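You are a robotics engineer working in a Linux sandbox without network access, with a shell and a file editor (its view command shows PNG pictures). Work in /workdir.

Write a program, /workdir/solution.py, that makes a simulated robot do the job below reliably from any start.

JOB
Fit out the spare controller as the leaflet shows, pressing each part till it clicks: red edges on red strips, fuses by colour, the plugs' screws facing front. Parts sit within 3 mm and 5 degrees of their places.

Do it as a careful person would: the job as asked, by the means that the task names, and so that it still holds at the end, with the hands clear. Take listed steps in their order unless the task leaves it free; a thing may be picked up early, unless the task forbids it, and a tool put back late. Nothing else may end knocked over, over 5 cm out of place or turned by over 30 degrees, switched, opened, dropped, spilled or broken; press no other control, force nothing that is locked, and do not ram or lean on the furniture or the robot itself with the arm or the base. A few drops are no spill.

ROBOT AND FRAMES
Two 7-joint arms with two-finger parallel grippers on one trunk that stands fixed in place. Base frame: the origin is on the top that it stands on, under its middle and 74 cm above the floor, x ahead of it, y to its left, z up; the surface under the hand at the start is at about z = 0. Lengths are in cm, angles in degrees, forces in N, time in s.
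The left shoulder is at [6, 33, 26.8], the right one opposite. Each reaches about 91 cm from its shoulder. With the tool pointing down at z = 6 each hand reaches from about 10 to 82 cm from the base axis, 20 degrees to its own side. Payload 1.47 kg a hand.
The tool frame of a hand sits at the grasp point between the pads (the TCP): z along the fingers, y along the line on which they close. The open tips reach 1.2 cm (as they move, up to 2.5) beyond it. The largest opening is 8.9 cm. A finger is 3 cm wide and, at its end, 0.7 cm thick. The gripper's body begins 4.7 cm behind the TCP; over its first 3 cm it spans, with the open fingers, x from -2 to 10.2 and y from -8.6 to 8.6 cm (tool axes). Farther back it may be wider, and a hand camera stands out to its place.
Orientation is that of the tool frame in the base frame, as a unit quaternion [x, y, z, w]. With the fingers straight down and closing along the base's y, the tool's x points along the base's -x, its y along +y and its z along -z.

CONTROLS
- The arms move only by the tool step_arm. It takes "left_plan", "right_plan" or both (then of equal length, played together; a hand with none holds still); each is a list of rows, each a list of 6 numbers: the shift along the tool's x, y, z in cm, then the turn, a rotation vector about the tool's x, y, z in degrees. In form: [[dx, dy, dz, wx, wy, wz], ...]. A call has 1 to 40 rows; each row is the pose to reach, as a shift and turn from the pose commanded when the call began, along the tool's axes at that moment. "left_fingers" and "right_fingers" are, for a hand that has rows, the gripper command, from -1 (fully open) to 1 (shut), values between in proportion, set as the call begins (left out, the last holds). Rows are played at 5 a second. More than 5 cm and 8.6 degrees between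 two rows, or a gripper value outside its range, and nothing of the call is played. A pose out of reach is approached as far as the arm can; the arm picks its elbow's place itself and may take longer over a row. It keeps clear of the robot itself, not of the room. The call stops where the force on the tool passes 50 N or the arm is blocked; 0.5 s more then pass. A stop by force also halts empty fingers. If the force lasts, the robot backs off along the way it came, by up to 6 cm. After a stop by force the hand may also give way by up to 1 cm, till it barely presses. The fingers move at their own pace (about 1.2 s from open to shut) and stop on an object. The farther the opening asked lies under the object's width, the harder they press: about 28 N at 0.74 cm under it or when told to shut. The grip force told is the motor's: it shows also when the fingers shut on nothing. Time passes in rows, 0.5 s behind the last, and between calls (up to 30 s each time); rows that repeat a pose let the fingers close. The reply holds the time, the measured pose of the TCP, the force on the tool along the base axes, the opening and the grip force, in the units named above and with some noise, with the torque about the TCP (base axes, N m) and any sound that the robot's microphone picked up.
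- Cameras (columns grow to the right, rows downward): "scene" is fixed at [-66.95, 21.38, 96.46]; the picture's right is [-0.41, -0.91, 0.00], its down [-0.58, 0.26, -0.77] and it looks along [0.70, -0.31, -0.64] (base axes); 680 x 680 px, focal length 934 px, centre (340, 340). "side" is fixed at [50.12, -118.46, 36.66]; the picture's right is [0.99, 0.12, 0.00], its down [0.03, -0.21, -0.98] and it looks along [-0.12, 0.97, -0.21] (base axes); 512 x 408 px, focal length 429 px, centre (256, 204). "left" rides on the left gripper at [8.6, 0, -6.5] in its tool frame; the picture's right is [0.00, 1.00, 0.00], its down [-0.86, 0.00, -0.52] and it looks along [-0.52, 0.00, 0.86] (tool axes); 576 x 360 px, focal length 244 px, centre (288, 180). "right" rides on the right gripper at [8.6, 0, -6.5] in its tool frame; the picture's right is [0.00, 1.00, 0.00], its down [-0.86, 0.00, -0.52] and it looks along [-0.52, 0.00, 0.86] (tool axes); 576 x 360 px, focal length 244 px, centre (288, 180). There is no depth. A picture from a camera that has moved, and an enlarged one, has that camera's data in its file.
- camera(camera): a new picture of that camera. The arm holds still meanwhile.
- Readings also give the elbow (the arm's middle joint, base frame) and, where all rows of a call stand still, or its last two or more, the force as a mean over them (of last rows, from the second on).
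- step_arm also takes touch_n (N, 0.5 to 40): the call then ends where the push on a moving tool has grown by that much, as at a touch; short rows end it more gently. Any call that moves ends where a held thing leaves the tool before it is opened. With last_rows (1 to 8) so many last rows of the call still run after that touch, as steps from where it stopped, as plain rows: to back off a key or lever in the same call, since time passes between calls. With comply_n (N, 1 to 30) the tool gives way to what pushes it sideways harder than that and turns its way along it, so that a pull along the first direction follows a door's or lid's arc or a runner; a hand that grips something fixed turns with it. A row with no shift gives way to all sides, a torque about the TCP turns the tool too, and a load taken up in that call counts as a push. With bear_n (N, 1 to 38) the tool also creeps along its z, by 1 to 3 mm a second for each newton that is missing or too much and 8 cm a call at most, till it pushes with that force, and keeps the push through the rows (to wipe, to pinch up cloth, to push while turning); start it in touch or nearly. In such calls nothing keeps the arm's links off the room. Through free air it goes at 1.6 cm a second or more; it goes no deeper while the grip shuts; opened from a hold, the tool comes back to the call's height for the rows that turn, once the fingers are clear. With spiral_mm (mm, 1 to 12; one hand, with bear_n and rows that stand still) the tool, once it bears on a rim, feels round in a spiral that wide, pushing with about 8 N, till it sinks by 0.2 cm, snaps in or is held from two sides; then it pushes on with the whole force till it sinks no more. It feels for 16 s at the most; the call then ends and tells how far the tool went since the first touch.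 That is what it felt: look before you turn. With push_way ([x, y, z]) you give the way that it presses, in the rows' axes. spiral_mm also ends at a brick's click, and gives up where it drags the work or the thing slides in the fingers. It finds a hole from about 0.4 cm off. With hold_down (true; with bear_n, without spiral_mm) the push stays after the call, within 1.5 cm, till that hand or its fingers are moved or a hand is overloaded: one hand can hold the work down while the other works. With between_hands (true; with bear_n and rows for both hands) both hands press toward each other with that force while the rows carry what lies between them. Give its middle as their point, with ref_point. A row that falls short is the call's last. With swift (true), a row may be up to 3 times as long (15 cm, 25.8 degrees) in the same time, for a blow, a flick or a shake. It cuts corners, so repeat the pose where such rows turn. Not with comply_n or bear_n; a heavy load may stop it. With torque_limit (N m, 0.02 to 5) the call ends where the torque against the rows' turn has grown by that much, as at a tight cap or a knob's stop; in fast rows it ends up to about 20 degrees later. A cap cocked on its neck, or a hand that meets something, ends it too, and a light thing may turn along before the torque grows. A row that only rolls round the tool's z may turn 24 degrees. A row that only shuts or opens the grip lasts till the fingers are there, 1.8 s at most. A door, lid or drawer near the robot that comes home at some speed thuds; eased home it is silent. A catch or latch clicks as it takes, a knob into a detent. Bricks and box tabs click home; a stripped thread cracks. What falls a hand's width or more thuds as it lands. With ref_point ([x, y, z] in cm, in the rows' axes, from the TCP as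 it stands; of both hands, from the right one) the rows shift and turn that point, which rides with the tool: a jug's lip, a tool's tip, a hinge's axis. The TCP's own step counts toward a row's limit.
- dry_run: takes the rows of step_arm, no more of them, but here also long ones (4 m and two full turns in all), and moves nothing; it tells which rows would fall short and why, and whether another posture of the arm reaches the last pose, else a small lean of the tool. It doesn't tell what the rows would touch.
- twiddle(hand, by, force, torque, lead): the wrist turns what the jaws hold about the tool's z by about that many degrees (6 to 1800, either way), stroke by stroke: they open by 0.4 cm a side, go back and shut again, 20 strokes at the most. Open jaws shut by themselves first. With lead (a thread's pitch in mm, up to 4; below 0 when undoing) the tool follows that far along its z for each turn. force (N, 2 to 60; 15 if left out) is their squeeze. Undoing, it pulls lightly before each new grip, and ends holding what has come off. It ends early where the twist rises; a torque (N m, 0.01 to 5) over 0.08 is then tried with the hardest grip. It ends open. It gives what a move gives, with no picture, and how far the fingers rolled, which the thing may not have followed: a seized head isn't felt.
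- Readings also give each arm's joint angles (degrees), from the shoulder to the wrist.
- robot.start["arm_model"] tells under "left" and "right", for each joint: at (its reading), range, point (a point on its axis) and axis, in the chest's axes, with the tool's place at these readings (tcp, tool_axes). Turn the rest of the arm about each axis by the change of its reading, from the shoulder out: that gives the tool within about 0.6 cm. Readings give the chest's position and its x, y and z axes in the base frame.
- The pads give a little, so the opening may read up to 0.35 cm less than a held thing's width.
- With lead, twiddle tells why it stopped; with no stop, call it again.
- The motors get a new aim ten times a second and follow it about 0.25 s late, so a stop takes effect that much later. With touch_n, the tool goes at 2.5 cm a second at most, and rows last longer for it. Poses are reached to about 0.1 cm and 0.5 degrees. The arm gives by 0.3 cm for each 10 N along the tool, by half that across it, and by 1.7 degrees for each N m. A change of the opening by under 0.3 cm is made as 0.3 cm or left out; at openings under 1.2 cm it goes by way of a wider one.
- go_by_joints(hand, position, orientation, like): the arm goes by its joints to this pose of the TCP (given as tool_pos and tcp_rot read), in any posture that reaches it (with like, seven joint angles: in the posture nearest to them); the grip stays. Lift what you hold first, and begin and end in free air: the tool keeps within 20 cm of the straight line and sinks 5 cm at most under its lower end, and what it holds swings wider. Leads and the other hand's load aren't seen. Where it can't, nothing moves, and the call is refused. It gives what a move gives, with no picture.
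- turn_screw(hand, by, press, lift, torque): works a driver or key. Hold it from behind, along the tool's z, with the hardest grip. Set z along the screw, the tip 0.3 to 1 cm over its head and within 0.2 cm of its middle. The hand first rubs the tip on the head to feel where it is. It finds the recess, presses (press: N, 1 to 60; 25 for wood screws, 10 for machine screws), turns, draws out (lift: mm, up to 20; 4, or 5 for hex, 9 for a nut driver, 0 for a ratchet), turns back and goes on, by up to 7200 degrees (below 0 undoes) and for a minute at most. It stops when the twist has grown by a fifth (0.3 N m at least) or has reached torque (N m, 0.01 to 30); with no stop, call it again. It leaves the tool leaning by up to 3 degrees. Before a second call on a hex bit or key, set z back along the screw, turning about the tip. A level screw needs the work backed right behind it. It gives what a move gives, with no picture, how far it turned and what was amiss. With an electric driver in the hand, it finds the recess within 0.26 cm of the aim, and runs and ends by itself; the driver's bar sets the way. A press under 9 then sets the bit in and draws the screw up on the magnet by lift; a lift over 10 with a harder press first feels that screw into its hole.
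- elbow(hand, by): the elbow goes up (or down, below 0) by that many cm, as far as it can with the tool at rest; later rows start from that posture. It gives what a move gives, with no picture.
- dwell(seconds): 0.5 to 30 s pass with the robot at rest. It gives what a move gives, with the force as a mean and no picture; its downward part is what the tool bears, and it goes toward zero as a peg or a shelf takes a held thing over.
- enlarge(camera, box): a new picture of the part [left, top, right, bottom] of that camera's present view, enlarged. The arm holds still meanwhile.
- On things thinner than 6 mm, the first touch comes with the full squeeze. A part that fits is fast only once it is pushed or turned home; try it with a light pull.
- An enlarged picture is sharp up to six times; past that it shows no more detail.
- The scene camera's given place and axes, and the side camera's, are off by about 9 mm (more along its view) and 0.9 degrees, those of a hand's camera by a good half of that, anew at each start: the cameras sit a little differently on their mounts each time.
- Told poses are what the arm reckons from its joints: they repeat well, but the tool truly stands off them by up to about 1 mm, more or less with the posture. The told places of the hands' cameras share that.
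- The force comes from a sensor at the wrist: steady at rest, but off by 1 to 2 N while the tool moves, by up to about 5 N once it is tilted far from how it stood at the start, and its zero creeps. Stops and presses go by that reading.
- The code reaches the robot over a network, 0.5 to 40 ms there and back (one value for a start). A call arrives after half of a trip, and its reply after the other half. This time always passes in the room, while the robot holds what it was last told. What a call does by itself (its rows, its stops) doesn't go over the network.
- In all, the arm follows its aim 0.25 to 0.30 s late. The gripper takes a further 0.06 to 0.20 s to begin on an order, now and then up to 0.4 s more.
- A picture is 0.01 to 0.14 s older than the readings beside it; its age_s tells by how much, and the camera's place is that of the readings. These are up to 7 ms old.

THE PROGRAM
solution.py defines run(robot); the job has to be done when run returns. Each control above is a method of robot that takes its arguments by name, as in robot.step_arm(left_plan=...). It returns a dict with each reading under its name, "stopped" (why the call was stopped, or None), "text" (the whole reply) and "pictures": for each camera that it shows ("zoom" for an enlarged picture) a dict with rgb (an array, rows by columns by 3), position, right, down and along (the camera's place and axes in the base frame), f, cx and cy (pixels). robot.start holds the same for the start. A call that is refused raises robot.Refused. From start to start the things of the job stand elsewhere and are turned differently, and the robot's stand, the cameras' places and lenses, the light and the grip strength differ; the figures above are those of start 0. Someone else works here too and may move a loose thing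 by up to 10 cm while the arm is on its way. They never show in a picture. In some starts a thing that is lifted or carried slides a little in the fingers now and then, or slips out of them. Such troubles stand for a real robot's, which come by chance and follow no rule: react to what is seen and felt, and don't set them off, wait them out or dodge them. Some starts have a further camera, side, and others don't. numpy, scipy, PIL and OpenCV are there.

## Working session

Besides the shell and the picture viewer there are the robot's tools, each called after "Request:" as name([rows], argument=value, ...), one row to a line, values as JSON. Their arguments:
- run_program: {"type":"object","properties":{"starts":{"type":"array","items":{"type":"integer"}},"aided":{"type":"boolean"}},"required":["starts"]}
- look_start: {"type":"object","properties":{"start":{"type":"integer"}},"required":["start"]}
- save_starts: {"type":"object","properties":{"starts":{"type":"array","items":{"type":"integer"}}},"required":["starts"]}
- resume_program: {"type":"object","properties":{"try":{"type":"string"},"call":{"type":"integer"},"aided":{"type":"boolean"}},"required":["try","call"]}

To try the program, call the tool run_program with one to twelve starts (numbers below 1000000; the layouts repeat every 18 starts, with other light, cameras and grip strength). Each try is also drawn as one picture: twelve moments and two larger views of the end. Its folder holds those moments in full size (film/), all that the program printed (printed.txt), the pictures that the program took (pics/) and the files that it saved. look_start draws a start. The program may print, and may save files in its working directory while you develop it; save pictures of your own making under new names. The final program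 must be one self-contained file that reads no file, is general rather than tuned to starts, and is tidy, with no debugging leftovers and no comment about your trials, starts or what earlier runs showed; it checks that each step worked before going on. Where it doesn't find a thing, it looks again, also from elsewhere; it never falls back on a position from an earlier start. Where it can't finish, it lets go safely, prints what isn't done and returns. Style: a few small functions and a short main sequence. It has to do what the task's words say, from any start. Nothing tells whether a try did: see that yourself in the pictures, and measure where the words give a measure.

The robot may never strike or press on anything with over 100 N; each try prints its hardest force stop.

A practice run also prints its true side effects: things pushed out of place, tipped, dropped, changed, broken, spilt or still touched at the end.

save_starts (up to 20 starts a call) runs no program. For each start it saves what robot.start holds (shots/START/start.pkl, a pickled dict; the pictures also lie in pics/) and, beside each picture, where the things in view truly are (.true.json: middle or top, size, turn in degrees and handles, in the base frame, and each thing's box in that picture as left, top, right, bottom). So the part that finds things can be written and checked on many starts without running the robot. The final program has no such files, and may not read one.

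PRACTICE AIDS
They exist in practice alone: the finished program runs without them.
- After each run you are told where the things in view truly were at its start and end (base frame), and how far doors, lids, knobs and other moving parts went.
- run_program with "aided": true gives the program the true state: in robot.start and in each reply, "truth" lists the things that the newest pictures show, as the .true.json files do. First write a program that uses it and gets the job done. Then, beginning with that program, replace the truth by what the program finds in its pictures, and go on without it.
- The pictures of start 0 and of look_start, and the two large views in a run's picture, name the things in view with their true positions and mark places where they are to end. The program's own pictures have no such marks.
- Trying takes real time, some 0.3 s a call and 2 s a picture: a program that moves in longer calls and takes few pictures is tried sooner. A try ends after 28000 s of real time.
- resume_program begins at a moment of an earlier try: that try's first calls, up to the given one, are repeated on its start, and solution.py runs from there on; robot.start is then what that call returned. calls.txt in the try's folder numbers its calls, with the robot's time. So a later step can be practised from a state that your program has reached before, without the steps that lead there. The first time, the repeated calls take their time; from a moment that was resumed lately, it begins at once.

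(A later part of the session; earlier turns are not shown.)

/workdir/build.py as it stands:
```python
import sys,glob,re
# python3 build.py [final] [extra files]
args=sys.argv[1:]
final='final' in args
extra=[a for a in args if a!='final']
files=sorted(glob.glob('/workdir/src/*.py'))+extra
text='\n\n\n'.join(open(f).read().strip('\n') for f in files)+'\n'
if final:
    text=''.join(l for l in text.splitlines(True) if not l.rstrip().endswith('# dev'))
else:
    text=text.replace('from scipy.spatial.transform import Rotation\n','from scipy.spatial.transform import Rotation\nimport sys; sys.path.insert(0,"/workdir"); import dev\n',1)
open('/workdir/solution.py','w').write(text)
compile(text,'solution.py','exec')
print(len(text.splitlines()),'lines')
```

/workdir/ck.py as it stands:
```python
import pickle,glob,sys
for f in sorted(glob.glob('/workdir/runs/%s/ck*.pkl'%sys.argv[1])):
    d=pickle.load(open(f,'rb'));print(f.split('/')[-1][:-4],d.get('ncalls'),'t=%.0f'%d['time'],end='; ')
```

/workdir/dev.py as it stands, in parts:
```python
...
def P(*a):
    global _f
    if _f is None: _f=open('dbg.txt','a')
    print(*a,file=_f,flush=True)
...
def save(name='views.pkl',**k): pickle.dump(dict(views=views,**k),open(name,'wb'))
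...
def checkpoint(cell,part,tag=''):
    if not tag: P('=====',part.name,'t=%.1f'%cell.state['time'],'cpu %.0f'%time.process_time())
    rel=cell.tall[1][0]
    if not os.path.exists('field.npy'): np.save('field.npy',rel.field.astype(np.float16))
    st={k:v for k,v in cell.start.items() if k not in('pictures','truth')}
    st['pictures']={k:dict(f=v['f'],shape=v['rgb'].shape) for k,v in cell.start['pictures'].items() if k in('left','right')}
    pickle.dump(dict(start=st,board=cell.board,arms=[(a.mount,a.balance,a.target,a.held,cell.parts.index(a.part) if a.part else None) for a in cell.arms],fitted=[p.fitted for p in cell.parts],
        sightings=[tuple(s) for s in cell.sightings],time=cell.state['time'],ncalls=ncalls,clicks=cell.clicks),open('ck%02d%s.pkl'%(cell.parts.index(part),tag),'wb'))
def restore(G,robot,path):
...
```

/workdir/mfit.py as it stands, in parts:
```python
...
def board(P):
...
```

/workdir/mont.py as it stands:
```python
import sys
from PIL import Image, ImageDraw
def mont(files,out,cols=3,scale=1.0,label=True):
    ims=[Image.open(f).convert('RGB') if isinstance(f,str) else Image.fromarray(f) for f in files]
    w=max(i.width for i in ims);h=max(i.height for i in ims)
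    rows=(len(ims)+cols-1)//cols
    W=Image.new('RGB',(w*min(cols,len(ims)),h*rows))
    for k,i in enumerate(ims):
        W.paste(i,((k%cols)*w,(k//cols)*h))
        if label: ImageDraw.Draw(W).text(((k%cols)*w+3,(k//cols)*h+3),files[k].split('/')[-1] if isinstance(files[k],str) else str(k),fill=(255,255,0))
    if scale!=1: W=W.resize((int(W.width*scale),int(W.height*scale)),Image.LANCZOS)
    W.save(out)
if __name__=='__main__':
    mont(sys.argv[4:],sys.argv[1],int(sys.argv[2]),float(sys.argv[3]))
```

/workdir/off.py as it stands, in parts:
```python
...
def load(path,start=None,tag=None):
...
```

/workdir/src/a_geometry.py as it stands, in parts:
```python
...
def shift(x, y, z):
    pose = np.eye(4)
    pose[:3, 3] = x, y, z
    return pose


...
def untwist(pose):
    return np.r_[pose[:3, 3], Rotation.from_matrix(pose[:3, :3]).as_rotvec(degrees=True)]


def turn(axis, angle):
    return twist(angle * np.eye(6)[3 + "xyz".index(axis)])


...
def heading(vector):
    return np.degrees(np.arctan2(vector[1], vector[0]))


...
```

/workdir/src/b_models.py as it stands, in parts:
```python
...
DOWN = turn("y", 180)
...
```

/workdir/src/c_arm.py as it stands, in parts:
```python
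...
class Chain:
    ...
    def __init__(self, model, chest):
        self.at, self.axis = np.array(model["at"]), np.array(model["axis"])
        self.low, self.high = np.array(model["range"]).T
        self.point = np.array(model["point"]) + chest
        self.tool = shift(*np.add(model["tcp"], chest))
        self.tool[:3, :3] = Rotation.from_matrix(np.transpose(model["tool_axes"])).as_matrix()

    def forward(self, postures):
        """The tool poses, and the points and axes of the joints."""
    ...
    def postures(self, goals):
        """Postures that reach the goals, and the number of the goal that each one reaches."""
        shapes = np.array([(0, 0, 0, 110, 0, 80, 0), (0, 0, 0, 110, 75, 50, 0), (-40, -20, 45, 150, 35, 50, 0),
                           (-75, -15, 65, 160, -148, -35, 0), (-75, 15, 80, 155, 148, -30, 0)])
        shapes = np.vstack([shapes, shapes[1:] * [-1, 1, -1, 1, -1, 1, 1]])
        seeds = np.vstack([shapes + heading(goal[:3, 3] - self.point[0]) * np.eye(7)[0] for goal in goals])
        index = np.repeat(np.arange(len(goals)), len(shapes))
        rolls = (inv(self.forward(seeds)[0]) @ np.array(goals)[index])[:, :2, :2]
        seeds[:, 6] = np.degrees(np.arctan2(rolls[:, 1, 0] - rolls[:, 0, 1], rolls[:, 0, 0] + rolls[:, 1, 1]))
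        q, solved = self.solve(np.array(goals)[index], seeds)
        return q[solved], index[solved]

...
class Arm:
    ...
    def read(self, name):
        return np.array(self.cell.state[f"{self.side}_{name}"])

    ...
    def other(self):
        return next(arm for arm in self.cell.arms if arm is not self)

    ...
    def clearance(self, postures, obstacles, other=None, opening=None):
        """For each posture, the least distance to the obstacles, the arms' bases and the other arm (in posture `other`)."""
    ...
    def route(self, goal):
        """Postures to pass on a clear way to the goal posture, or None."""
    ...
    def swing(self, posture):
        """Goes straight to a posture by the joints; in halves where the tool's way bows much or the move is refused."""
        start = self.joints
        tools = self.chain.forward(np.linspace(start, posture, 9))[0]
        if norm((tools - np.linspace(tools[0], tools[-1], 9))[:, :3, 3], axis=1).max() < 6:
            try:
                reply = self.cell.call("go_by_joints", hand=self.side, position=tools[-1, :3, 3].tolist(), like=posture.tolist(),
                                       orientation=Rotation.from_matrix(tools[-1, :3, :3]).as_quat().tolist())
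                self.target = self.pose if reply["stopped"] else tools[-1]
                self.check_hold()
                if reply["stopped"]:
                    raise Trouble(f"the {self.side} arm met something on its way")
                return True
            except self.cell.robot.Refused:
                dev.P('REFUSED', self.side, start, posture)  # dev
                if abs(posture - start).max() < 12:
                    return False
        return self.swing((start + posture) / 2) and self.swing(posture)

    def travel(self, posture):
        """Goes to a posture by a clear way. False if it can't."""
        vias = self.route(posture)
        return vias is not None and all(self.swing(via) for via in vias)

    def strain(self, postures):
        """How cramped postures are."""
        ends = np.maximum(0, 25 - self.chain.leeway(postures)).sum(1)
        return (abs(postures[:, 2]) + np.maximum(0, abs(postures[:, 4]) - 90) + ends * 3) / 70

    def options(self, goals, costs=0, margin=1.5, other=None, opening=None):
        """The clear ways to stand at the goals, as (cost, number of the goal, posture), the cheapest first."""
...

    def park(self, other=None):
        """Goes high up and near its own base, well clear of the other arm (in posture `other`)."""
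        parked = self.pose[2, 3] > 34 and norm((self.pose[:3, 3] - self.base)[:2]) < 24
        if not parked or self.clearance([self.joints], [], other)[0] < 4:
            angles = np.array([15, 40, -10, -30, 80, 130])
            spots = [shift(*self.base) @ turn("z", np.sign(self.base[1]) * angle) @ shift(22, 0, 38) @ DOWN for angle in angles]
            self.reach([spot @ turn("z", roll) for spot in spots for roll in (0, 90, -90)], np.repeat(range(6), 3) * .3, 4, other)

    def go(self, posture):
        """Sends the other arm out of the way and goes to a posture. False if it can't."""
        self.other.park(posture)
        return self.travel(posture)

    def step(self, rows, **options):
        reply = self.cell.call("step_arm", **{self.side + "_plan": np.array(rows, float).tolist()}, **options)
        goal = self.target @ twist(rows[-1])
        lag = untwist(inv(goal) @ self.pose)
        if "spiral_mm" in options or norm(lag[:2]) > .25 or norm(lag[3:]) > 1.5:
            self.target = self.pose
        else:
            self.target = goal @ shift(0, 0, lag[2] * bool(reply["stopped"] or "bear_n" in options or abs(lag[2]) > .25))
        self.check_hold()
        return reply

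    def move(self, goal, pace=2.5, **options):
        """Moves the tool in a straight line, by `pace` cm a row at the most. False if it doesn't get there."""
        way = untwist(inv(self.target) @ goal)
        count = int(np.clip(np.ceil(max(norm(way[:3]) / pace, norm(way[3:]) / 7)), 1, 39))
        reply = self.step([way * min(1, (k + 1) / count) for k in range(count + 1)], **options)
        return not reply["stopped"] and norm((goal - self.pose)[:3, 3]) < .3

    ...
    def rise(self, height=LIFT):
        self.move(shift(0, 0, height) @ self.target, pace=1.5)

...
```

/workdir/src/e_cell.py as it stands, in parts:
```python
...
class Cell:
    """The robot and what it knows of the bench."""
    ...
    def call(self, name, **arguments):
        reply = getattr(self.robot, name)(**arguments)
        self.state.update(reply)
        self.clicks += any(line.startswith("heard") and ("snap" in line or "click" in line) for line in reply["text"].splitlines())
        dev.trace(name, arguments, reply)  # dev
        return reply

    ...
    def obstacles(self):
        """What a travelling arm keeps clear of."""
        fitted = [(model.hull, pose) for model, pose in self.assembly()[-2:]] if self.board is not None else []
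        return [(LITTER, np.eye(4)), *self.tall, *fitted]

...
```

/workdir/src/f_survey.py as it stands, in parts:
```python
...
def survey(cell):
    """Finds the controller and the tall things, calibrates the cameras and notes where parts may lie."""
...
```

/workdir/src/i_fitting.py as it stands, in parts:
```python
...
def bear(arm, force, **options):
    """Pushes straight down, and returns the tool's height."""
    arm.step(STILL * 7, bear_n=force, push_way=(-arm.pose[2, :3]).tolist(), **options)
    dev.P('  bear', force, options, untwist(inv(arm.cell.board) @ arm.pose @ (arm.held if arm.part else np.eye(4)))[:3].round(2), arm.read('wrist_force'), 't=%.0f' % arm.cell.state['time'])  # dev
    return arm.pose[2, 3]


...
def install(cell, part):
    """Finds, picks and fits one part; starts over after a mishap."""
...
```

```bash
cd /workdir; ls runs | tail -8; ls runs/025_start0 | head -60 | tr '\n' ' '; echo; grep -v -e '  guess' -e '\[o0' -e '^calib' -e '^track' runs/025_start0/dbg.txt | cut -c1-200 | head -120; head -5 runs/025_start0/calls.txt; wc -l runs/025_start0/calls.txt
```

```text
022_start0
023_start0
024_start0
024_start10
024_start2
025_start0
026_start0
027_start10
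calls.txt ck00.pkl ck01.pkl ck02.pkl ck03.pkl dbg.txt film film.png o001_track_0.png o001_track_1.png o002_track_0.png o003_track_0.png o003_track_1.png o004_track_0.png o004_track_1.png o005_track_0.png o005_track_1.png o006_track_0.png o007_track_0.png o007_track_1.png o008_track_0.png o008_track_1.png o009_track_0.png o009_track_1.png o010_track_0.png o011_track_0.png o011_track_1.png o012_track_0.png o012_track_1.png o013_track_0.png o013_track_1.png o014_track_0.png o015_track_0.png o015_track_1.png o016_track_0.png o016_track_1.png pics printed.txt solution.py views.pkl 
resid [[-0.031  0.044  0.014  0.066  0.085  0.013]
 [-0.011 -0.007  0.028 -0.232  0.08   0.02 ]
 [-0.009 -0.009  0.002 -0.102  0.057 -0.082]
 [-0.043 -0.004 -0.005 -0.118 -0.019  0.069]
 [-0.007  0.019 -0.05   0.071  0.135 -0.033]
 [ 0.041 -0.008 -0.016 -0.013 -0.017 -0.017]
 [ 0.013 -0.018  0.004 -0.1   -0.029 -0.003]
 [ 0.003  0.014 -0.013  0.143 -0.04  -0.061]
 [ 0.024 -0.03   0.03  -0.179 -0.061  0.025]
 [ 0.018  0.004  0.008  0.016 -0.034  0.068]] [array([ 0.012, -0.087,  1.921, -0.002, -0.146,  0.526]), array([ 0.085,  0.486, -0.926, -0.12 ,  0.088,  0.12 ])]
board [ 29.344 -17.229  -0.027  -0.137   0.055 -45.034]
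   ~ go_by_joints t=81.7 ['stopped (left hand): the force on the tool passed its limit ']
lookout left 24 30 the left arm met something on its way
===== stepper driver 1 t=81.7 cpu 16
inspect right [ 43.2 -23.3   1. ] stepper driver 1 quality 0.76 t=93
ways [(np.float64(2.6), 'l', 'low', 1.4), (np.float64(3.5), 'l', 'low', 1.4), (np.float64(4.0), 'l', 'low', 1.4), (np.float64(4.2), 'l', 'low', 1.4), (np.float64(4.5), 'r', 'low', 1.4), (np.float64(5.
hover left [-0.    0.12  0.01 -0.14  0.1  -0.26] share 0.76 tilt 15
grasp 2.05 2.03 27.9 [-0.2 -0.3 -0.2]
take 1.31 1.3 [-0.2  0.  -0.1] [ 0.3 -0.5  0. ] [0. 0. 0. 0. 0. 0.]
REFUSED right [ 34.   12.3   4.6 147.2 -44.7 -35.5  -3.4] [ 39.76   -6.541   2.299 155.236 -22.337   3.365  43.576]
   ~ step_arm t=150.2 ['stopped in row 4 (right hand): the force on the tool changed']
touch [ 0.03  0.07  0.63 -0.08  0.07  0.1 ] rim 0.58 seat [-5.6   0.8   1.47]
  bear 13 {} [-5.58  0.85  2.03] [-3.5 -2.8 13.3] t=152
   ~ step_arm t=169.0 ['the right tool went since the first touch: [-0.04, -0.19, -0']
  bear 13 {'spiral_mm': 2} [-5.47  0.74  1.81] [ 5.8 -0.6  8. ] t=169
  bear 18 {} [-5.48  0.74  1.77] [ 0.3 -2.1 17.5] t=171
  bear 23 {} [-5.5   0.74  1.69] [ 0.9 -5.4 22.9] t=173
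  bear 2 {} [-5.49  0.74  1.69] [5.1 2.7 3.2] t=175
   ~ step_arm t=181.8 ['stopped in row 8 (right hand): the force on the tool changed']
  bear 20 {} [-5.65  1.07  6.47] [-3.5 -2.9 21.8] t=184
  bear 30 {} [-5.7   1.14  6.36] [-6.4 -3.6 29.5] t=186
   ~ step_arm t=187.8 ['heard: snap']
  bear 38 {} [-5.72  1.    6.25] [-12.3  -6.7  39.7] t=188
FITTED stepper driver 1 1 [ 0.14 -0.04  0.2   0.23 -1.95  0.26] share 0.70 t=191
===== stepper driver 2 t=192.2 cpu 26
inspect left [ 20.5 -27.8   1. ] stepper driver 2 quality 0.66 t=205
ways [(np.float64(7.3), 'r', 'low', 1.4)]
hover right [-0.01  0.07 -0.02  0.15  0.04 -0.11] share 0.76 tilt 1
grasp 2.05 2.03 27.8 [ 0.1 -0.2  0.2]
take 1.29 1.3 [-0.5 -0.5  0.1] [ 0.3 -0.3 -0.6] [0. 0. 0. 0. 0. 0.]
   ~ step_arm t=277.2 ['stopped in row 4 (left hand): the force on the tool changed ']
touch [ 0.01 -0.05  0.68 -0.26  0.02 -0.05] rim 0.58 seat [-2.8   0.8   1.47]
  bear 13 {} [-2.74  0.72  1.96] [-3.6  5.6 13.1] t=279
   ~ step_arm t=296.0 ['the left tool went since the first touch: [-0.02, 0.04, -0.1']
  bear 13 {'spiral_mm': 2} [-2.71  0.76  1.83] [ 3.6 -3.1  6.1] t=296
  bear 18 {} [-2.71  0.76  1.82] [ 0.7  2.7 18.2] t=298
  bear 23 {} [-2.72  0.77  1.76] [-0.3  5.1 23.1] t=300
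  bear 2 {} [-2.72  0.78  1.76] [ 4.5 -5.4  2. ] t=302
   ~ step_arm t=309.1 ['stopped in row 8 (left hand): the force on the tool changed ']
  bear 20 {} [-2.61  0.75  6.43] [-2.4  6.6 19.3] t=311
  bear 30 {} [-2.58  0.74  6.4 ] [-4.6 11.7 29.3] t=313
  bear 38 {} [-2.54  0.74  6.35] [-6.5 15.8 37.9] t=315
  bear 38 {} [-2.54  0.74  6.35] [-6.4 15.8 37.9] t=317
FITTED stepper driver 2 0 [0.12 0.04 0.23 2.28 2.83 0.06] share 0.75 t=320
TROUBLE stepper driver 2 the stepper driver 2 didn't click t=321
inspect right [ 27.3 -32.4   1. ] stepper driver 2 quality 0.76 t=333
ways [(np.float64(5.0), 'r', 'low', 1.4), (np.float64(5.6), 'r', 'low', 1.4), (np.float64(6.9), 'r', 'low', 1.4), (np.float64(6.9), 'r', 'low', 1.4)]
hover right [-0.01 -0.05 -0.04 -0.09  0.12 -0.43] share 0.92 tilt 15
grasp 2.05 2.03 27.8 [ 0.  -0.1  0.1]
take 1.31 1.3 [0.1 0.1 0.5] [ 0.  -0.3 -0.5] [0. 0. 0. 0. 0. 0.]
   ~ step_arm t=388.1 ['heard: snap']
   ~ step_arm t=389.2 ['stopped in row 3 (left hand): the force on the tool changed ']
touch [ 0.25 -0.03  1.44  0.1  -0.21  0.08] rim 0.58 seat [-2.8   0.8   1.47]
  bear 13 {} [-2.5   0.76  2.9 ] [-2.   5.  12.7] t=391
  bear 2 {} [-2.55  0.8   2.9 ] [ 0.5 -2.5  2.3] t=393
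FITTED stepper driver 2 1 [ 0.07 -0.01  0.12 -1.7   0.28  0.74] share 0.50 t=397
===== stepper driver 3 t=398.1 cpu 48
inspect left [22.5 -0.8  1. ] stepper driver 3 quality 0.84 t=405
ways [(np.float64(2.3), 'r', 'low', 1.4), (np.float64(2.7), 'r', 'low', 1.4), (np.float64(3.3), 'l', 'low', 1.4), (np.float64(3.8), 'r', 'low', 1.4), (np.float64(4.2), 'r', 'low', 1.4), (np.float64(5.
hover right [-0.02  0.07 -0.06 -0.11  0.05 -0.01] share 0.89 tilt 15
grasp 2.05 2.03 27.5 [0.1 0.3 0.4]
take 1.29 1.3 [ 0.4 -0.7  0.1] [-1.1  0.8 -0.3] [0. 0. 0. 0. 0. 0.]
   ~ step_arm t=460.0 ['stopped in row 5 (left hand): the force on the tool changed ']
touch [ 0.   -0.03  0.54 -0.    0.05 -0.16] rim 0.58 seat [0.   0.8  1.47]
  bear 13 {} [0.03 0.78 1.72] [-4.   5.  12.6] t=462
   ~ step_arm t=464.0 ['heard: snap']
  bear 18 {} [0.07 0.79 1.5 ] [-5.2  8.  18.4] t=464
  bear 2 {} [0.07 0.8  1.5 ] [-1.6 -2.5  2. ] t=466
FITTED stepper driver 3 1 [ 0.18  0.02  0.23 -0.38 -1.99 -0.98] share 0.60 t=470
===== stepper driver 4 t=471.2 cpu 58
inspect right [19.9 20.7  1. ] stepper driver 4 quality 0.73 t=480
ways [(np.float64(2.8), 'r', 'low', 1.4), (np.float64(3.3), 'r', 'low', 1.4), (np.float64(3.5), 'r', 'low', 1.4), (np.float64(4.2), 'r', 'low', 1.4), (np.float64(4.7), 'l', 'low', 1.4), (np.float64(5.
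TROUBLE stepper driver 4 the left hand finds no clear way t=483
inspect right [19.9 20.7  1. ] stepper driver 4 quality 0.70 t=488
ways [(np.float64(3.8), 'r', 'low', 1.4), (np.float64(4.4), 'r', 'low', 1.4), (np.float64(4.5), 'r', 'low', 1.4), (np.float64(5.3), 'r', 'low', 1.4), (np.float64(5.8), 'l', 'low', 1.4), (np.float64(6.
TROUBLE stepper driver 4 the left hand finds no clear way t=491
inspect right [19.9 20.7  1. ] stepper driver 4 quality 0.66 t=497
ways [(np.float64(3.4), 'r', 'low', 1.4), (np.float64(4.6), 'r', 'low', 1.4), (np.float64(5.0), 'r', 'low', 1.4), (np.float64(5.6), 'l', 'low', 1.4), (np.float64(5.7), 'r', 'low', 1.4), (np.float64(6.
TROUBLE stepper driver 4 the left hand finds no clear way t=500
inspect right [19.9 20.7  1. ] stepper driver 4 quality 0.70 t=511
ways [(np.float64(4.2), 'r', 'low', 1.4), (np.float64(5.7), 'r', 'low', 1.4), (np.float64(5.9), 'r', 'low', 1.4), (np.float64(5.9), 'r', 'low', 1.4), (np.float64(6.8), 'l', 'low', 1.4), (np.float64(9.
TROUBLE stepper driver 4 the left hand finds no clear way t=514
inspect right [19.9 20.7  1. ] stepper driver 4 quality 0.65 t=520
ways [(np.float64(3.7), 'r', 'low', 1.4), (np.float64(4.5), 'r', 'low', 1.4), (np.float64(4.8), 'r', 'low', 1.4), (np.float64(4.9), 'l', 'low', 1.4), (np.float64(5.7), 'l', 'low', 1.4), (np.float64(6.
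TROUBLE stepper driver 4 the left hand finds no clear way t=524
inspect right [19.9 20.7  1. ] stepper driver 4 quality 0.71 t=529
ways [(np.float64(4.3), 'r', 'low', 1.4), (np.float64(4.3), 'r', 'low', 1.4), (np.float64(5.1), 'r', 'low', 1.4), (np.float64(6.7), 'r', 'low', 1.4), (np.float64(7.6), 'l', 'low', 1.4), (np.float64(8.
TROUBLE stepper driver 4 the left hand finds no clear way t=533
1 2.6 s step_arm
2 4.2 s step_arm
3 7.2 s go_by_joints
4 7.2 s camera
5 7.2 s enlarge
361 runs/025_start0/calls.txt
```

View /workdir/start0/pics/000_scene.png

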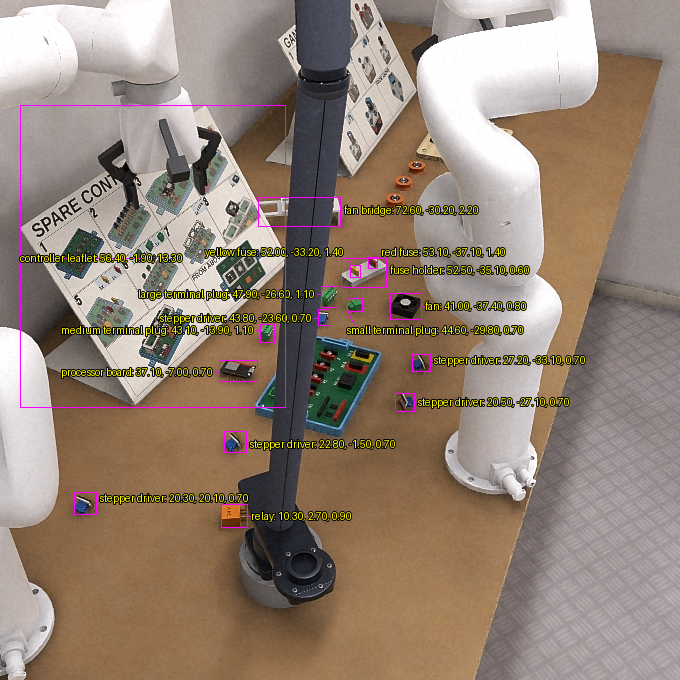

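```bash
cd /workdir; cat off.py | head -60; python3 - <<'E'
import pickle,numpy as np
np.set_printoptions(precision=2,suppress=True,linewidth=200)
s=pickle.load(open('shots/0/start.pkl','rb'))
for side in('left','right'):
    m=s['arm_model'][side]
    print(side,s[side+'_joint angles'])
    for k in m: print(k,np.array(m[k]).tolist())
E
```

```text
# offline helpers: load the built pieces and saved views
import glob,pickle,sys,types,numpy as np,cv2
sys.path.insert(0,'/workdir')
import dev
from mont import mont
exec('\n\n'.join(open(f).read() for f in sorted(glob.glob('/workdir/src/*.py'))),globals())
def load(path,start=None,tag=None):
    d=pickle.load(open(path if path.endswith('pkl') else path+'/views.pkl','rb'))
    s=int(path.split('start')[-1].split('/')[0])%18
    st=pickle.load(open(f'/workdir/shots/{s}/start.pkl','rb'))
    cell=Cell(types.SimpleNamespace(start=st))
    out=[]
    for r in d['views']:
        if tag and r['tag']!=tag: continue
        arm=cell.arms[r['side']=='right'];arm.mount=r['mount']
        cell.state[arm.side+'_tool_pos']=r['tool'][:3,3];cell.state[arm.side+'_tcp_rot']=Rotation.from_matrix(r['tool'][:3,:3]).as_quat()
        cell.state[arm.side+'_opening']=r['opening']
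        for k,q in r['joints'].items(): cell.state[k+'_joint angles']=q
        t=r['told']
        v=View(dict(rgb=r['rgb'],f=r['f'],cx=r['centre'][0]+.5,cy=r['centre'][1]+.5,position=t[:3,3],right=t[:3,0],down=t[:3,1],along=t[:3,2]),arm)
        v.rec=r;out.append(v)
    return cell,out,d
def draw(v,m,T,others=(),im=None,col=(255,0,255),sp=3,world=True):
    im=v.rgb.copy() if im is None else im
    if world: T=inv(v.pose)@T;others=[(a,inv(v.pose)@b) for a,b in others]
    for p in outline(v,m,T,others,sp)[1]: im[int(round(p[1])),int(round(p[0]))]=col
    return im
def world(path='010_start0'):
    d=pickle.load(open(f'/workdir/runs/{path}/setup.pkl','rb'))
    st=dict(d['start']);cell=Cell(types.SimpleNamespace(start=st))
    cell.board=d['board'];cell.tall+=[(Model(m),p) for m,p in d['walls'][1:]]
    return cell
left [26.7, 17.3, 14.8, 89.4, -4.5, 74.0, -137.8]
at [26.7, 17.31, 14.84, 89.4, -4.49, 73.99, -137.76]
range [[-175.0, 175.0], [-116.0, 118.0], [-175.0, 175.0], [-3.0, 181.0], [-175.0, 175.0], [-95.0, 178.0], [-175.0, 175.0]]
point [[6.0, 33.0, 0.0], [6.0, 33.0, 0.0], [13.79, 29.08, 27.98], [17.51, 25.71, 26.47], [43.9, 2.64, 24.38], [43.9, 2.64, 24.38], [49.52, -2.46, 14.67]]
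axis [[0.0, 0.0, -1.0], [0.4493, 0.8934, 0.0], [-0.2657, 0.1337, -0.9547], [0.6528, 0.7537, -0.0762], [-0.7121, 0.6448, 0.2776], [0.671, 0.7414, -0.0009], [0.002, -0.0006, 1.0]]
slides [False, False, False, False, False, False, False]
tcp [49.49, -2.45, -0.31]
tool_axes [[-1.0, -0.0016, 0.002], [-0.0016, 1.0, 0.0006], [-0.002, 0.0006, -1.0]]
right [-75.2, -15.4, 47.1, 107.3, 11.3, 83.4, 149.6]
at [-75.15, -15.4, 47.12, 107.3, 11.3, 83.44, 149.6]
range [[-175.0, 175.0], [-116.0, 118.0], [-175.0, 175.0], [-3.0, 181.0], [-175.0, 175.0], [-95.0, 178.0], [-175.0, 175.0]]
point [[6.0, -33.0, 0.0], [6.0, -33.0, 0.0], [4.01, -25.48, 28.25], [8.61, -27.82, 29.2], [39.48, -44.16, 32.84], [39.48, -44.16, 32.84], [46.03, -48.01, 23.14]]
axis [[0.0, 0.0, 1.0], [0.9666, 0.2563, 0.0], [-0.068, 0.2566, 0.9641], [0.4767, 0.8573, -0.1946], [0.857, -0.5025, -0.1142], [0.5058, 0.8627, 0.0001], [0.0001, 0.0, -1.0]]
slides [False, False, False, False, False, False, False]
tcp [46.04, -48.01, 8.16]
tool_axes [[-1.0, -0.0003, -0.0001], [-0.0003, 1.0, 0.0], [0.0001, 0.0, -1.0]]
```

```bash
cd /workdir; python3 - <<'E'
import re
p='src/c_arm.py';s=open(p).read()
s=s.replace("""shapes + heading(goal[:3, 3] - self.point[0]) * np.eye(7)[0] for""","""shapes + self.hand * heading(goal[:3, 3] - self.point[0]) * np.eye(7)[0] for""")
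s=s.replace("""seeds[:, 6] = np.degrees(""","""seeds[:, 6] = self.hand * np.degrees(""")
s=s.replace("""        self.point = np.array(model["point"]) + chest
""","""        self.low[1] = -75                   # leaning back further, the arm may change its posture unasked
        self.hand = np.sign(self.axis[0, 2])    # the arms are mirror images
        self.point = np.array(model["point"]) + chest
""")
old=s[s.index("    def park(self"):s.index("    def step(self")]
new='''    def park(self, other=None):
        """Goes high up and near its own base, well clear of the other arm (in posture `other`). False if it can't."""
        now, shapes = self.joints, ((-45, 60, 105), (-30, 100, 125), (-10, 150, 100))
        spots = np.array([(bearing, lean, 0, elbow, 0, wrist, np.clip(now[6], -90, 90))
                          for lean, elbow, wrist in shapes for bearing in (-15, -45, 15, 40, -80, -120)])
        room, away = self.clearance(spots, self.cell.obstacles(), other), abs(spots - now).max(1)
        cost = np.where(away < 3, -9, np.arange(len(spots)) * .15 + away / 100) + np.maximum(0, 10 - room) / 3
        return any(away[k] < 3 or self.travel(spots[k]) for k in np.argsort(cost)[:8] if room[k] > 3)

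    def go(self, posture):
        """Sends the other arm out of the way and goes to a posture. False if it can't."""
        return (self.other.park(posture) or self.park() and self.other.park(posture)) and self.travel(posture)

'''
s=s.replace(old,new)
old=s[s.index("    def travel(self"):s.index("    def strain(self")]
new='''    def travel(self, posture):
        """Goes to a posture by a clear way. False if it can't."""
        for _ in range(3):
            vias = self.route(posture)
            if vias is None:
                break
            if all(self.swing(via) for via in vias):
                return True
        return False

'''
s=s.replace(old,new)
s=s.replace('''"""Goes straight to a posture by the joints; in halves where the tool's way bows much or the move is refused."""''','''"""Goes straight to a posture by the joints, in halves where the tool's way bows much. False if it ends elsewhere."""''')
s=s.replace('''met something on its way")
                return True
''','''met something on its way")
                if abs(self.joints - posture).max() > 8: dev.P('FLIP', self.side, start, posture, self.joints)  # dev
                return abs(self.joints - posture).max() < 30
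''')
open(p,'w').write(s)
E
cat > /tmp/a.py <<'E'
from off import *
import time
st=pickle.load(open('/workdir/shots/0/start.pkl','rb'))
cell=Cell(types.SimpleNamespace(start=st))
rng=np.random.default_rng(0)
for arm in cell.arms:
    for sh in ((-45, 60, 105), (-30, 100, 125), (-10, 150, 100)):
        T,p,_=arm.chain.forward([-15,sh[0],0,sh[1],0,sh[2],0]);print(arm.side,T[0,:3,3],T[0,:3,2],p[0,3],p[0,4])
    goals=[shift(*arm.base)@turn('z',rng.uniform(-100,100))@shift(rng.uniform(20,65),0,10)@turn('z',rng.uniform(0,360))@DOWN for _ in range(40)]
    t=time.time();q,i=arm.chain.postures(goals);print(len(q),len(set(i)),time.time()-t)
E
PYTHONPATH=. python3 /tmp/a.py
```

```text
Traceback (most recent call last):
  File "/tmp/a.py", line 1, in <module>
    from off import *
  File "/workdir/off.py", line 2, in <module>
    import glob,pickle,sys,types,numpy as np,cv2
ModuleNotFoundError: No module named 'cv2'
```

```bash
cd /workdir; cat > o.sh <<'E'
#!/bin/bash
cd /workdir; PYTHONPATH=$PYTHONPATH:/workdir python3 "$@"
E
chmod +x o.sh; ./o.sh /tmp/a.py
```

```text
left [15.205 35.467 80.567] [ 0.837  0.224 -0.5  ] [-10.446  28.597  51.229] [-9.111 28.952 86.316]
left [25.68  38.275 47.99 ] [-0.25  -0.067 -0.966] [-3.779 30.383 54.8  ] [24.75  38.025 73.794]
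left [16.09  35.707 16.387] [-0.837 -0.224 -0.5  ] [ 6.061 33.02  56.57 ] [33.058 40.252 35.313]
291 40 0.06785130500793457
right [ 15.202 -35.473  80.555] [ 0.836 -0.224 -0.5  ] [-10.437 -28.593  51.233] [ -9.106 -28.948  86.323]
right [ 25.665 -38.278  47.996] [-0.25   0.067 -0.966] [ -3.769 -30.379  54.803] [ 24.759 -38.024  73.8  ]
right [ 16.085 -35.713  16.402] [-0.837  0.224 -0.5  ] [  6.071 -33.016  56.57 ] [ 33.07  -40.253  35.313]
316 40 0.06629204750061035
```

```bash
cd /workdir; sed -i 's/for sh in (.*):/for sh in ((-40,130,90),(-35,115,95),(-30,95,105),(-35,60,80),(-25,40,45)):/' /tmp/a.py; ./o.sh /tmp/a.py | head -6
```

```text
left [32.104 39.997 35.69 ] [-0.  0. -1.] [-8.327 29.165 52.619] [24.756 38.027 60.365]
left [34.58 40.66 43.47] [ 0.084  0.023 -0.996] [-6.099 29.762 53.812] [25.182 38.141 67.388]
left [34.418 40.617 53.316] [ 0.168  0.045 -0.985] [-3.779 30.383 54.8  ] [23.042 37.568 76.295]
left [26.026 38.367 89.089] [ 0.933  0.25  -0.259] [-6.099 29.762 53.812] [ 1.101 31.688 88.127]
left [ 16.918  35.925 109.588] [0.836 0.224 0.5  ] [-1.384 31.025 55.575] [-0.049 31.381 90.662]
291 40 0.07018399238586426
```

```bash
cd /workdir; sed -i 's/((-45, 60, 105), (-30, 100, 125), (-10, 150, 100))/((-48, 128, 100), (-42, 100, 120), (-35, 60, 80))/' src/c_arm.py
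cat > exp/e6.py <<'E'
def run(robot):
    cell = Cell(robot)
    class Stop(Exception): pass
    ck=dev.checkpoint
    def stop(cell,part,tag=''):
        ck(cell,part,tag)
        if tag: raise Stop
    dev.checkpoint=stop
    try:
        survey(cell)
        dev.checkpoint(cell, cell.parts[0])
        install(cell, cell.parts[0])
    except Stop: pass
    finally:
        dev.save(board=cell.board)
E
python3 build.py exp/e6.py
```

```text
1438 lines
```

Request:
run_program(starts=[0], aided=true)

```text
start 0: the program ran to its end; ended at 121 s after 103 calls; force stops 0; side effects: cb driver2 is still touched; picture: runs/028_start0/film.png
truly, at the start (base frame, cm): stepper driver middle [27.2, -33.1, 0.7], turned 84.0 degrees; stepper driver middle [43.8, -23.6, 0.7], turned 151.0 degrees; stepper driver middle [22.8, -1.5, 0.7], turned 107.0 degrees; stepper driver middle [20.5, -27.1, 0.7], turned -97.0 degrees; stepper driver middle [20.3, 20.1, 0.7], turned 130.0 degrees; processor board middle [37.1, -7.0, 0.7], turned 48.0 degrees; relay middle [10.3, 2.7, 0.9], turned 160.0 degrees; red fuse middle [53.1, -37.1, 1.4], turned -74.0 degrees; yellow fuse middle [52.0, -33.2, 1.4], turned -74.0 degrees; small terminal plug middle [44.6, -29.8, 0.7], turned 1.0 degrees; medium terminal plug middle [43.1, -13.9, 1.1], turned -44.0 degrees; large terminal plug middle [47.9, -26.6, 1.1], turned -54.0 degrees; fan bridge middle [72.6, -30.2, 2.2], turned -107.0 degrees; fan middle [41.0, -37.4, 0.8], turned -138.0 degrees; controller leaflet middle [56.4, -1.9, 13.3], turned -54.0 degrees; fuse holder middle [52.5, -35.1, 0.6], turned -74.0 degrees
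truly, at the end (base frame, cm): stepper driver middle [27.2, -33.1, 0.7], turned 84.0 degrees; stepper driver middle [26.0, -12.8, 3.6], turned -45.0 degrees; stepper driver middle [22.8, -1.5, 0.7], turned 107.0 degrees; stepper driver middle [20.5, -27.1, 0.7], turned -97.0 degrees; stepper driver middle [20.3, 20.1, 0.7], turned 130.0 degrees; processor board middle [37.1, -7.0, 0.7], turned 48.0 degrees; relay middle [10.3, 2.7, 0.9], turned 160.0 degrees; red fuse middle [53.1, -37.1, 1.4], turned -74.0 degrees; yellow fuse middle [52.0, -33.2, 1.4], turned -74.0 degrees; small terminal plug middle [44.6, -29.8, 0.7], turned 1.0 degrees; medium terminal plug middle [43.1, -13.9, 1.1], turned -44.0 degrees; large terminal plug middle [47.9, -26.6, 1.1], turned -54.0 degrees; fan bridge middle [72.6, -30.2, 2.2], turned -107.0 degrees; fan middle [41.0, -37.4, 0.8], turned -138.0 degrees; controller leaflet middle [56.4, -1.9, 13.3], turned -54.0 degrees; fuse holder middle [52.5, -35.1, 0.6], turned -74.0 degrees
```

```bash
cd /workdir; grep -v -e '  guess' -e '\[o0' -e '^calib' -e '^ \[' runs/028_start0/dbg.txt | cut -c1-200; python3 ck.py 028_start0; tail -3 runs/028_start0/calls.txt
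cat > exp/e7.py <<'E'
def run(robot):
    cell = dev.restore(globals(), robot, '028_start0/ck00hover')
    dev.TW=300
    arm=next(a for a in cell.arms if a.part);part=arm.part;seat=cell.board@part.seats[0]
    hover = shift(0, 0, part.depth + .45) @ seat
    arm.move(shift(0, 0, -.2) @ hover @ inv(arm.held))
    arm.move(seat @ inv(arm.held), pace=.12, touch_n=3)
    dev.P('touch', untwist(inv(seat) @ arm.pose @ arm.held).round(2),arm.read('wrist_force'))
    for f in (6,9,12,15,18,21,24):
        if not cell.clicks:
            bear(arm,f,comply_n=1)
            dev.P(untwist(inv(seat) @ arm.pose @ arm.held).round(2),arm.read('wrist_torque'))
E
python3 build.py exp/e7.py
```

```text
resid [[-0.013  0.011  0.038  0.032  0.053 -0.021]
board [ 29.331 -17.213  -0.031  -0.138   0.061 -45.051]
===== stepper driver 1 t=65.9 cpu 15
inspect right [ 43.2 -23.3   1. ] stepper driver 1 quality 0.74 t=75
ways [(np.float64(2.1), 'r', 'low', 1.4), (np.float64(2.4), 'l', 'low', 1.4), (np.float64(3.3), 'l', 'low', 1.4), (np.float64(3.4), 'r', 'low', 1.4), (np.float64(3.8), 'r', 'low', 1.4), (np.float64(3.
hover right [-0.01  0.02 -0.01 -0.1   0.26 -0.2 ] share 0.76 tilt 15
grasp 2.05 2.03 28.1 [ 0.  -0.2  0.7]
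track [[0.07, 0.15, 0.07, 0.48, -0.12, 0.49], [0.0, 0.0, 0.0, 0.0, -0.0, -0.0], [-0.1, -0.01, 0.01, 0.0, 0.02, 0.01]] [0.852 0.735]
take 1.29 1.3 [-0.2 -0.3  0.3] [ 0.2 -0.4 -0.5] [0. 0. 0. 0. 0. 0.]
track [[-0.05, -0.01, -0.02, -0.85, -0.89, -0.21], [-0.0, -0.0, -0.0, -0.0, -0.0, -0.0]] [0.918]
track [[0.08, 0.01, -0.0, -0.32, 0.5, -0.31], [-0.02, -0.03, -0.0, 0.05, -0.02, -0.1], [0.02, 0.1, -0.0, 0.08, 0.04, 0.02]] [0.768 0.728 0.736 0.721]
track [[0.0, 0.01, 0.0, -0.23, 0.17, 0.27], [-0.03, -0.03, 0.01, 0.05, -0.07, -0.1], [0.02, 0.1, -0.01, 0.08, 0.05, 0.01]] [0.783 0.703 0.699 0.725]
ck00 65 t=66; ck00hover 103 t=121; 101 120.9 s step_arm
102 120.9 s enlarge
103 120.9 s enlarge
1435 lines
```

Request:
resume_program(try="028_start0", call=103, aided=true)

```text
start 0: the program ran to its end; ended at 136 s after 8 calls; force stops 0; side effects: cb driver2 is still touched; picture: runs/029_start0/film.png
truly, at the start (base frame, cm): stepper driver middle [27.2, -33.1, 0.7], turned 84.0 degrees; stepper driver middle [43.8, -23.6, 0.7], turned 151.0 degrees; stepper driver middle [22.8, -1.5, 0.7], turned 107.0 degrees; stepper driver middle [20.5, -27.1, 0.7], turned -97.0 degrees; stepper driver middle [20.3, 20.1, 0.7], turned 130.0 degrees; processor board middle [37.1, -7.0, 0.7], turned 48.0 degrees; relay middle [10.3, 2.7, 0.9], turned 160.0 degrees; red fuse middle [53.1, -37.1, 1.4], turned -74.0 degrees; yellow fuse middle [52.0, -33.2, 1.4], turned -74.0 degrees; small terminal plug middle [44.6, -29.8, 0.7], turned 1.0 degrees; medium terminal plug middle [43.1, -13.9, 1.1], turned -44.0 degrees; large terminal plug middle [47.9, -26.6, 1.1], turned -54.0 degrees; fan bridge middle [72.6, -30.2, 2.2], turned -107.0 degrees; fan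 middle [41.0, -37.4, 0.8], turned -138.0 degrees; controller leaflet middle [56.4, -1.9, 13.3], turned -54.0 degrees; fuse holder middle [52.5, -35.1, 0.6], turned -74.0 degrees
truly, at the end (base frame, cm): stepper driver middle [27.2, -33.1, 0.7], turned 84.0 degrees; stepper driver middle [25.9, -12.8, 2.7], turned -45.0 degrees; stepper driver middle [22.8, -1.5, 0.7], turned 107.0 degrees; stepper driver middle [20.5, -27.1, 0.7], turned -97.0 degrees; stepper driver middle [20.3, 20.1, 0.7], turned 130.0 degrees; processor board middle [37.1, -7.0, 0.7], turned 48.0 degrees; relay middle [10.3, 2.7, 0.9], turned 160.0 degrees; red fuse middle [53.1, -37.1, 1.4], turned -74.0 degrees; yellow fuse middle [52.0, -33.2, 1.4], turned -74.0 degrees; small terminal plug middle [44.6, -29.8, 0.7], turned 1.0 degrees; medium terminal plug middle [43.1, -13.9, 1.1], turned -44.0 degrees; large terminal plug middle [47.9, -26.6, 1.1], turned -54.0 degrees; fan bridge middle [72.6, -30.2, 2.2], turned -107.0 degrees; fan middle [41.0, -37.4, 0.8], turned -138.0 degrees; controller leaflet middle [56.4, -1.9, 13.3], turned -54.0 degrees; fuse holder middle [52.5, -35.1, 0.6], turned -74.0 degrees
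```

```bash
cd /workdir; d=$(ls -d runs/* | tail -1); echo $d; cat $d/dbg.txt | cut -c1-400; cat $d/printed.txt | tail
```

```text
runs/029_start0
touch [-0.01 -0.05  0.58 -0.05  0.09 -0.21] [-0.2 -0.9 -0.1]
  bear 6 {'comply_n': 1} [-5.59  0.75  2.  ] [-0.7  0.6  6.7] t=126
[ 0.01 -0.05  0.53 -0.07 -0.16 -0.21] [ 0.08 -0.01  0.01]
  bear 9 {'comply_n': 1} [-5.63  0.75  1.96] [-0.2 -0.9  7.2] t=128
[-0.03 -0.05  0.49 -0.05  0.09  0.15] [ 0.03 -0.04  0.01]
  bear 12 {'comply_n': 1} [-5.62  0.74  1.91] [ 0.3 -0.2 10.5] t=130
[-0.02 -0.06  0.44 -0.07 -0.17  0.15] [ 0.07 -0.08  0.01]
  bear 15 {'comply_n': 1} [-5.6   0.75  1.85] [-1.2  1.3 15.8] t=132
[ 0.   -0.05  0.38 -0.22 -0.11  0.15] [ 0.09 -0.03  0.02]
  bear 18 {'comply_n': 1} [-5.61  0.77  1.8 ] [-0.9  0.7 18.4] t=134
[-0.01 -0.03  0.33 -0.19 -0.47  0.14] [ 0.07 -0.04  0.01]
   ~ step_arm #111 t=135.5 ['heard: snap']
  bear 21 {'comply_n': 1} [-5.6   0.79  1.53] [ 0.1  0.5 19.7] t=136
[ 0.   -0.01  0.06 -0.3  -0.51  0.14] [ 0.05 -0.03  0.  ]
```

```bash
cd /workdir; cat > exp/e7.py <<'E'
def run(robot):
    cell = dev.restore(globals(), robot, '028_start0/ck00hover')
    dev.TW=300
    arm=next(a for a in cell.arms if a.part);part=arm.part;seat0=cell.board@part.seats[0]
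    for dx,dy in ((0,.05),(0,.12),(0,.2),(.07,.05),(-.07,.05),(.14,.05),(-.14,.05),(0,-.05),(0,-.12)):
        seat=seat0@shift(dx,dy,0)
        hover = shift(0, 0, part.depth + .45) @ seat
        arm.move(hover @ inv(arm.held),pace=.3)
        arm.move(shift(0, 0, -.2) @ hover @ inv(arm.held))
        arm.move(seat @ inv(arm.held), pace=.12, touch_n=3)
        dev.P('touch',dx,dy, untwist(inv(seat0) @ arm.pose @ arm.held).round(2),arm.read('wrist_force'))
        for f in (4,7,10):
            if not cell.clicks:
                bear(arm,f,comply_n=1)
        arm.rise(.8)
E
python3 build.py exp/e7.py
```

```text
1438 lines
```

Request:
resume_program(try="028_start0", call=103, aided=true)

```text
start 0: the program ran to its end; ended at 214 s after 63 calls; force stops 0; side effects: cb driver2 is still touched; picture: runs/030_start0/film.png
truly, at the start (base frame, cm): stepper driver middle [27.2, -33.1, 0.7], turned 84.0 degrees; stepper driver middle [43.8, -23.6, 0.7], turned 151.0 degrees; stepper driver middle [22.8, -1.5, 0.7], turned 107.0 degrees; stepper driver middle [20.5, -27.1, 0.7], turned -97.0 degrees; stepper driver middle [20.3, 20.1, 0.7], turned 130.0 degrees; processor board middle [37.1, -7.0, 0.7], turned 48.0 degrees; relay middle [10.3, 2.7, 0.9], turned 160.0 degrees; red fuse middle [53.1, -37.1, 1.4], turned -74.0 degrees; yellow fuse middle [52.0, -33.2, 1.4], turned -74.0 degrees; small terminal plug middle [44.6, -29.8, 0.7], turned 1.0 degrees; medium terminal plug middle [43.1, -13.9, 1.1], turned -44.0 degrees; large terminal plug middle [47.9, -26.6, 1.1], turned -54.0 degrees; fan bridge middle [72.6, -30.2, 2.2], turned -107.0 degrees; fan middle [41.0, -37.4, 0.8], turned -138.0 degrees; controller leaflet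 middle [56.4, -1.9, 13.3], turned -54.0 degrees; fuse holder middle [52.5, -35.1, 0.6], turned -74.0 degrees
truly, at the end (base frame, cm): stepper driver middle [27.2, -33.1, 0.7], turned 84.0 degrees; stepper driver middle [25.9, -12.7, 3.4], turned -45.0 degrees; stepper driver middle [22.8, -1.5, 0.7], turned 107.0 degrees; stepper driver middle [20.5, -27.1, 0.7], turned -97.0 degrees; stepper driver middle [20.3, 20.1, 0.7], turned 130.0 degrees; processor board middle [37.1, -7.0, 0.7], turned 48.0 degrees; relay middle [10.3, 2.7, 0.9], turned 160.0 degrees; red fuse middle [53.1, -37.1, 1.4], turned -74.0 degrees; yellow fuse middle [52.0, -33.2, 1.4], turned -74.0 degrees; small terminal plug middle [44.6, -29.8, 0.7], turned 1.0 degrees; medium terminal plug middle [43.1, -13.9, 1.1], turned -44.0 degrees; large terminal plug middle [47.9, -26.6, 1.1], turned -54.0 degrees; fan bridge middle [72.6, -30.2, 2.2], turned -107.0 degrees; fan middle [41.0, -37.4, 0.8], turned -138.0 degrees; controller leaflet middle [56.4, -1.9, 13.3], turned -54.0 degrees; fuse holder middle [52.5, -35.1, 0.6], turned -74.0 degrees
```

```bash
cd /workdir; d=$(ls -d runs/* | tail -1); echo $d; grep -v 'stopped in row' $d/dbg.txt | cut -c1-400; cat $d/printed.txt | tail
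```

```text
runs/030_start0
touch 0 0.05 [-0.02 -0.    0.61 -0.05  0.09 -0.21] [-0.1 -0.6 -0.1]
  bear 4 {'comply_n': 1} [-5.6   0.81  2.02] [-1.3  0.   3.4] t=127
  bear 7 {'comply_n': 1} [-5.59  0.81  2.  ] [-0.8  0.6  6.7] t=129
  bear 10 {'comply_n': 1} [-5.61  0.79  1.97] [-0.5 -0.5  8.8] t=131
touch 0 0.12 [ 0.03  0.06  0.6  -0.11 -0.06 -0.11] [-0.3 -0.8  0. ]
  bear 4 {'comply_n': 1} [-5.57  0.85  2.04] [-0.3 -0.9  2.7] t=137
  bear 7 {'comply_n': 1} [-5.56  0.84  2.03] [-1.1  0.7  6.7] t=139
  bear 10 {'comply_n': 1} [-5.55  0.85  1.99] [-0.7  0.6  9.3] t=141
touch 0 0.2 [-0.21  0.24  0.64  0.12  0.28  0.41] [-0.3 -0.2  0.4]
  bear 4 {'comply_n': 1} [-5.75  1.01  2.12] [-0.4 -0.1  4.7] t=147
  bear 7 {'comply_n': 1} [-5.74  1.02  2.12] [-0.9  1.   6.8] t=149
  bear 10 {'comply_n': 1} [-5.73  1.02  2.1 ] [-1.   1.3 11.4] t=151
touch 0.07 0.05 [ 0.04  0.04  0.63 -0.35  0.21 -0.1 ] [-0.5 -0.4  0.3]
  bear 4 {'comply_n': 1} [-5.56  0.82  2.05] [0.1 0.5 3.6] t=158
  bear 7 {'comply_n': 1} [-5.55  0.83  1.98] [-0.9  0.7  6.8] t=160
  bear 10 {'comply_n': 1} [-5.55  0.82  1.93] [-0.6  0.   9.6] t=162
touch -0.07 0.05 [-0.04  0.04  0.66  0.3  -0.14 -0.11] [-0.4 -0.4  0. ]
  bear 4 {'comply_n': 1} [-5.66  0.82  2.01] [ 0.  -1.2  3.1] t=168
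  bear 7 {'comply_n': 1} [-5.66  0.82  1.96] [-0.7  0.3  6.7] t=170
  bear 10 {'comply_n': 1} [-5.66  0.79  1.94] [-0.6  0.3  9.6] t=172
touch 0.14 0.05 [-0.07  0.14  0.63  0.48  0.31 -0.1 ] [-0.2 -0.5  0.3]
  bear 4 {'comply_n': 1} [-5.67  0.94  2.08] [0.2 0.6 3.7] t=178
  bear 7 {'comply_n': 1} [-5.66  0.94  2.07] [-0.4 -0.4  6.3] t=180
  bear 10 {'comply_n': 1} [-5.66  0.93  2.06] [-0.4 -0.4  9.2] t=182
touch -0.14 0.05 [-0.11 -0.03  0.64 -0.13 -0.32 -0.  ] [-0.4 -0.4  0.3]
  bear 4 {'comply_n': 1} [-5.72  0.77  2.06] [-0.2 -0.7  2.9] t=189
  bear 7 {'comply_n': 1} [-5.74  0.78  1.98] [-0.6  0.4  6.9] t=191
  bear 10 {'comply_n': 1} [-5.74  0.78  1.94] [-0.6  0.2  9.6] t=193
touch 0 -0.05 [-0.18 -0.04  0.55  0.16  0.18  0.  ] [ 0.1 -0.9 -0.2]
  bear 4 {'comply_n': 1} [-5.78  0.75  2.02] [ 0.1 -1.3  2.8] t=199
  bear 7 {'comply_n': 1} [-5.78  0.77  1.97] [-0.3  0.2  6.3] t=201
  bear 10 {'comply_n': 1} [-5.78  0.77  1.94] [-0.1 -0.8  9.2] t=203
touch 0 -0.12 [-0.   -0.12  0.7  -0.2   0.15 -0.1 ] [-0.2 -0.3  0.1]
  bear 4 {'comply_n': 1} [-5.61  0.69  2.16] [ 0.2 -0.9  3. ] t=209
  bear 7 {'comply_n': 1} [-5.61  0.69  2.16] [-0.4  0.8  6.9] t=211
  bear 10 {'comply_n': 1} [-5.6   0.68  2.16] [-0.7  1.3 11.5] t=213
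```

```bash
cd /workdir; cat > exp/e7.py <<'E'
def run(robot):
    cell = dev.restore(globals(), robot, '028_start0/ck00hover')
    dev.TW=300
    arm=next(a for a in cell.arms if a.part);part=arm.part;seat0=cell.board@part.seats[0]
    dev.P('lag',untwist(inv(arm.target)@arm.pose))
    p0=arm.pose;tot=np.zeros(6)
    for d in ((0,0,0),(.05,0,0),(.05,0,0),(-.05,0,0),(0,.05,0),(0,.05,0),(0,-.05,0),(0,-.2,0),(0,0,-.3),(0,0,.3),(0,0,-2),(0,0,2),(1,0,-1),(-1,0,1),(0,1,-1),(0,-1,1),(0,0,0)):
        d=np.r_[d,0,0,0];tot+=d
        cell.call('step_arm',**{arm.side+'_plan':[d.tolist()]*2})
        dev.P(d[:3],(untwist(inv(p0)@arm.pose)-tot).round(3))
E
python3 build.py exp/e7.py
```

```text
1433 lines
```

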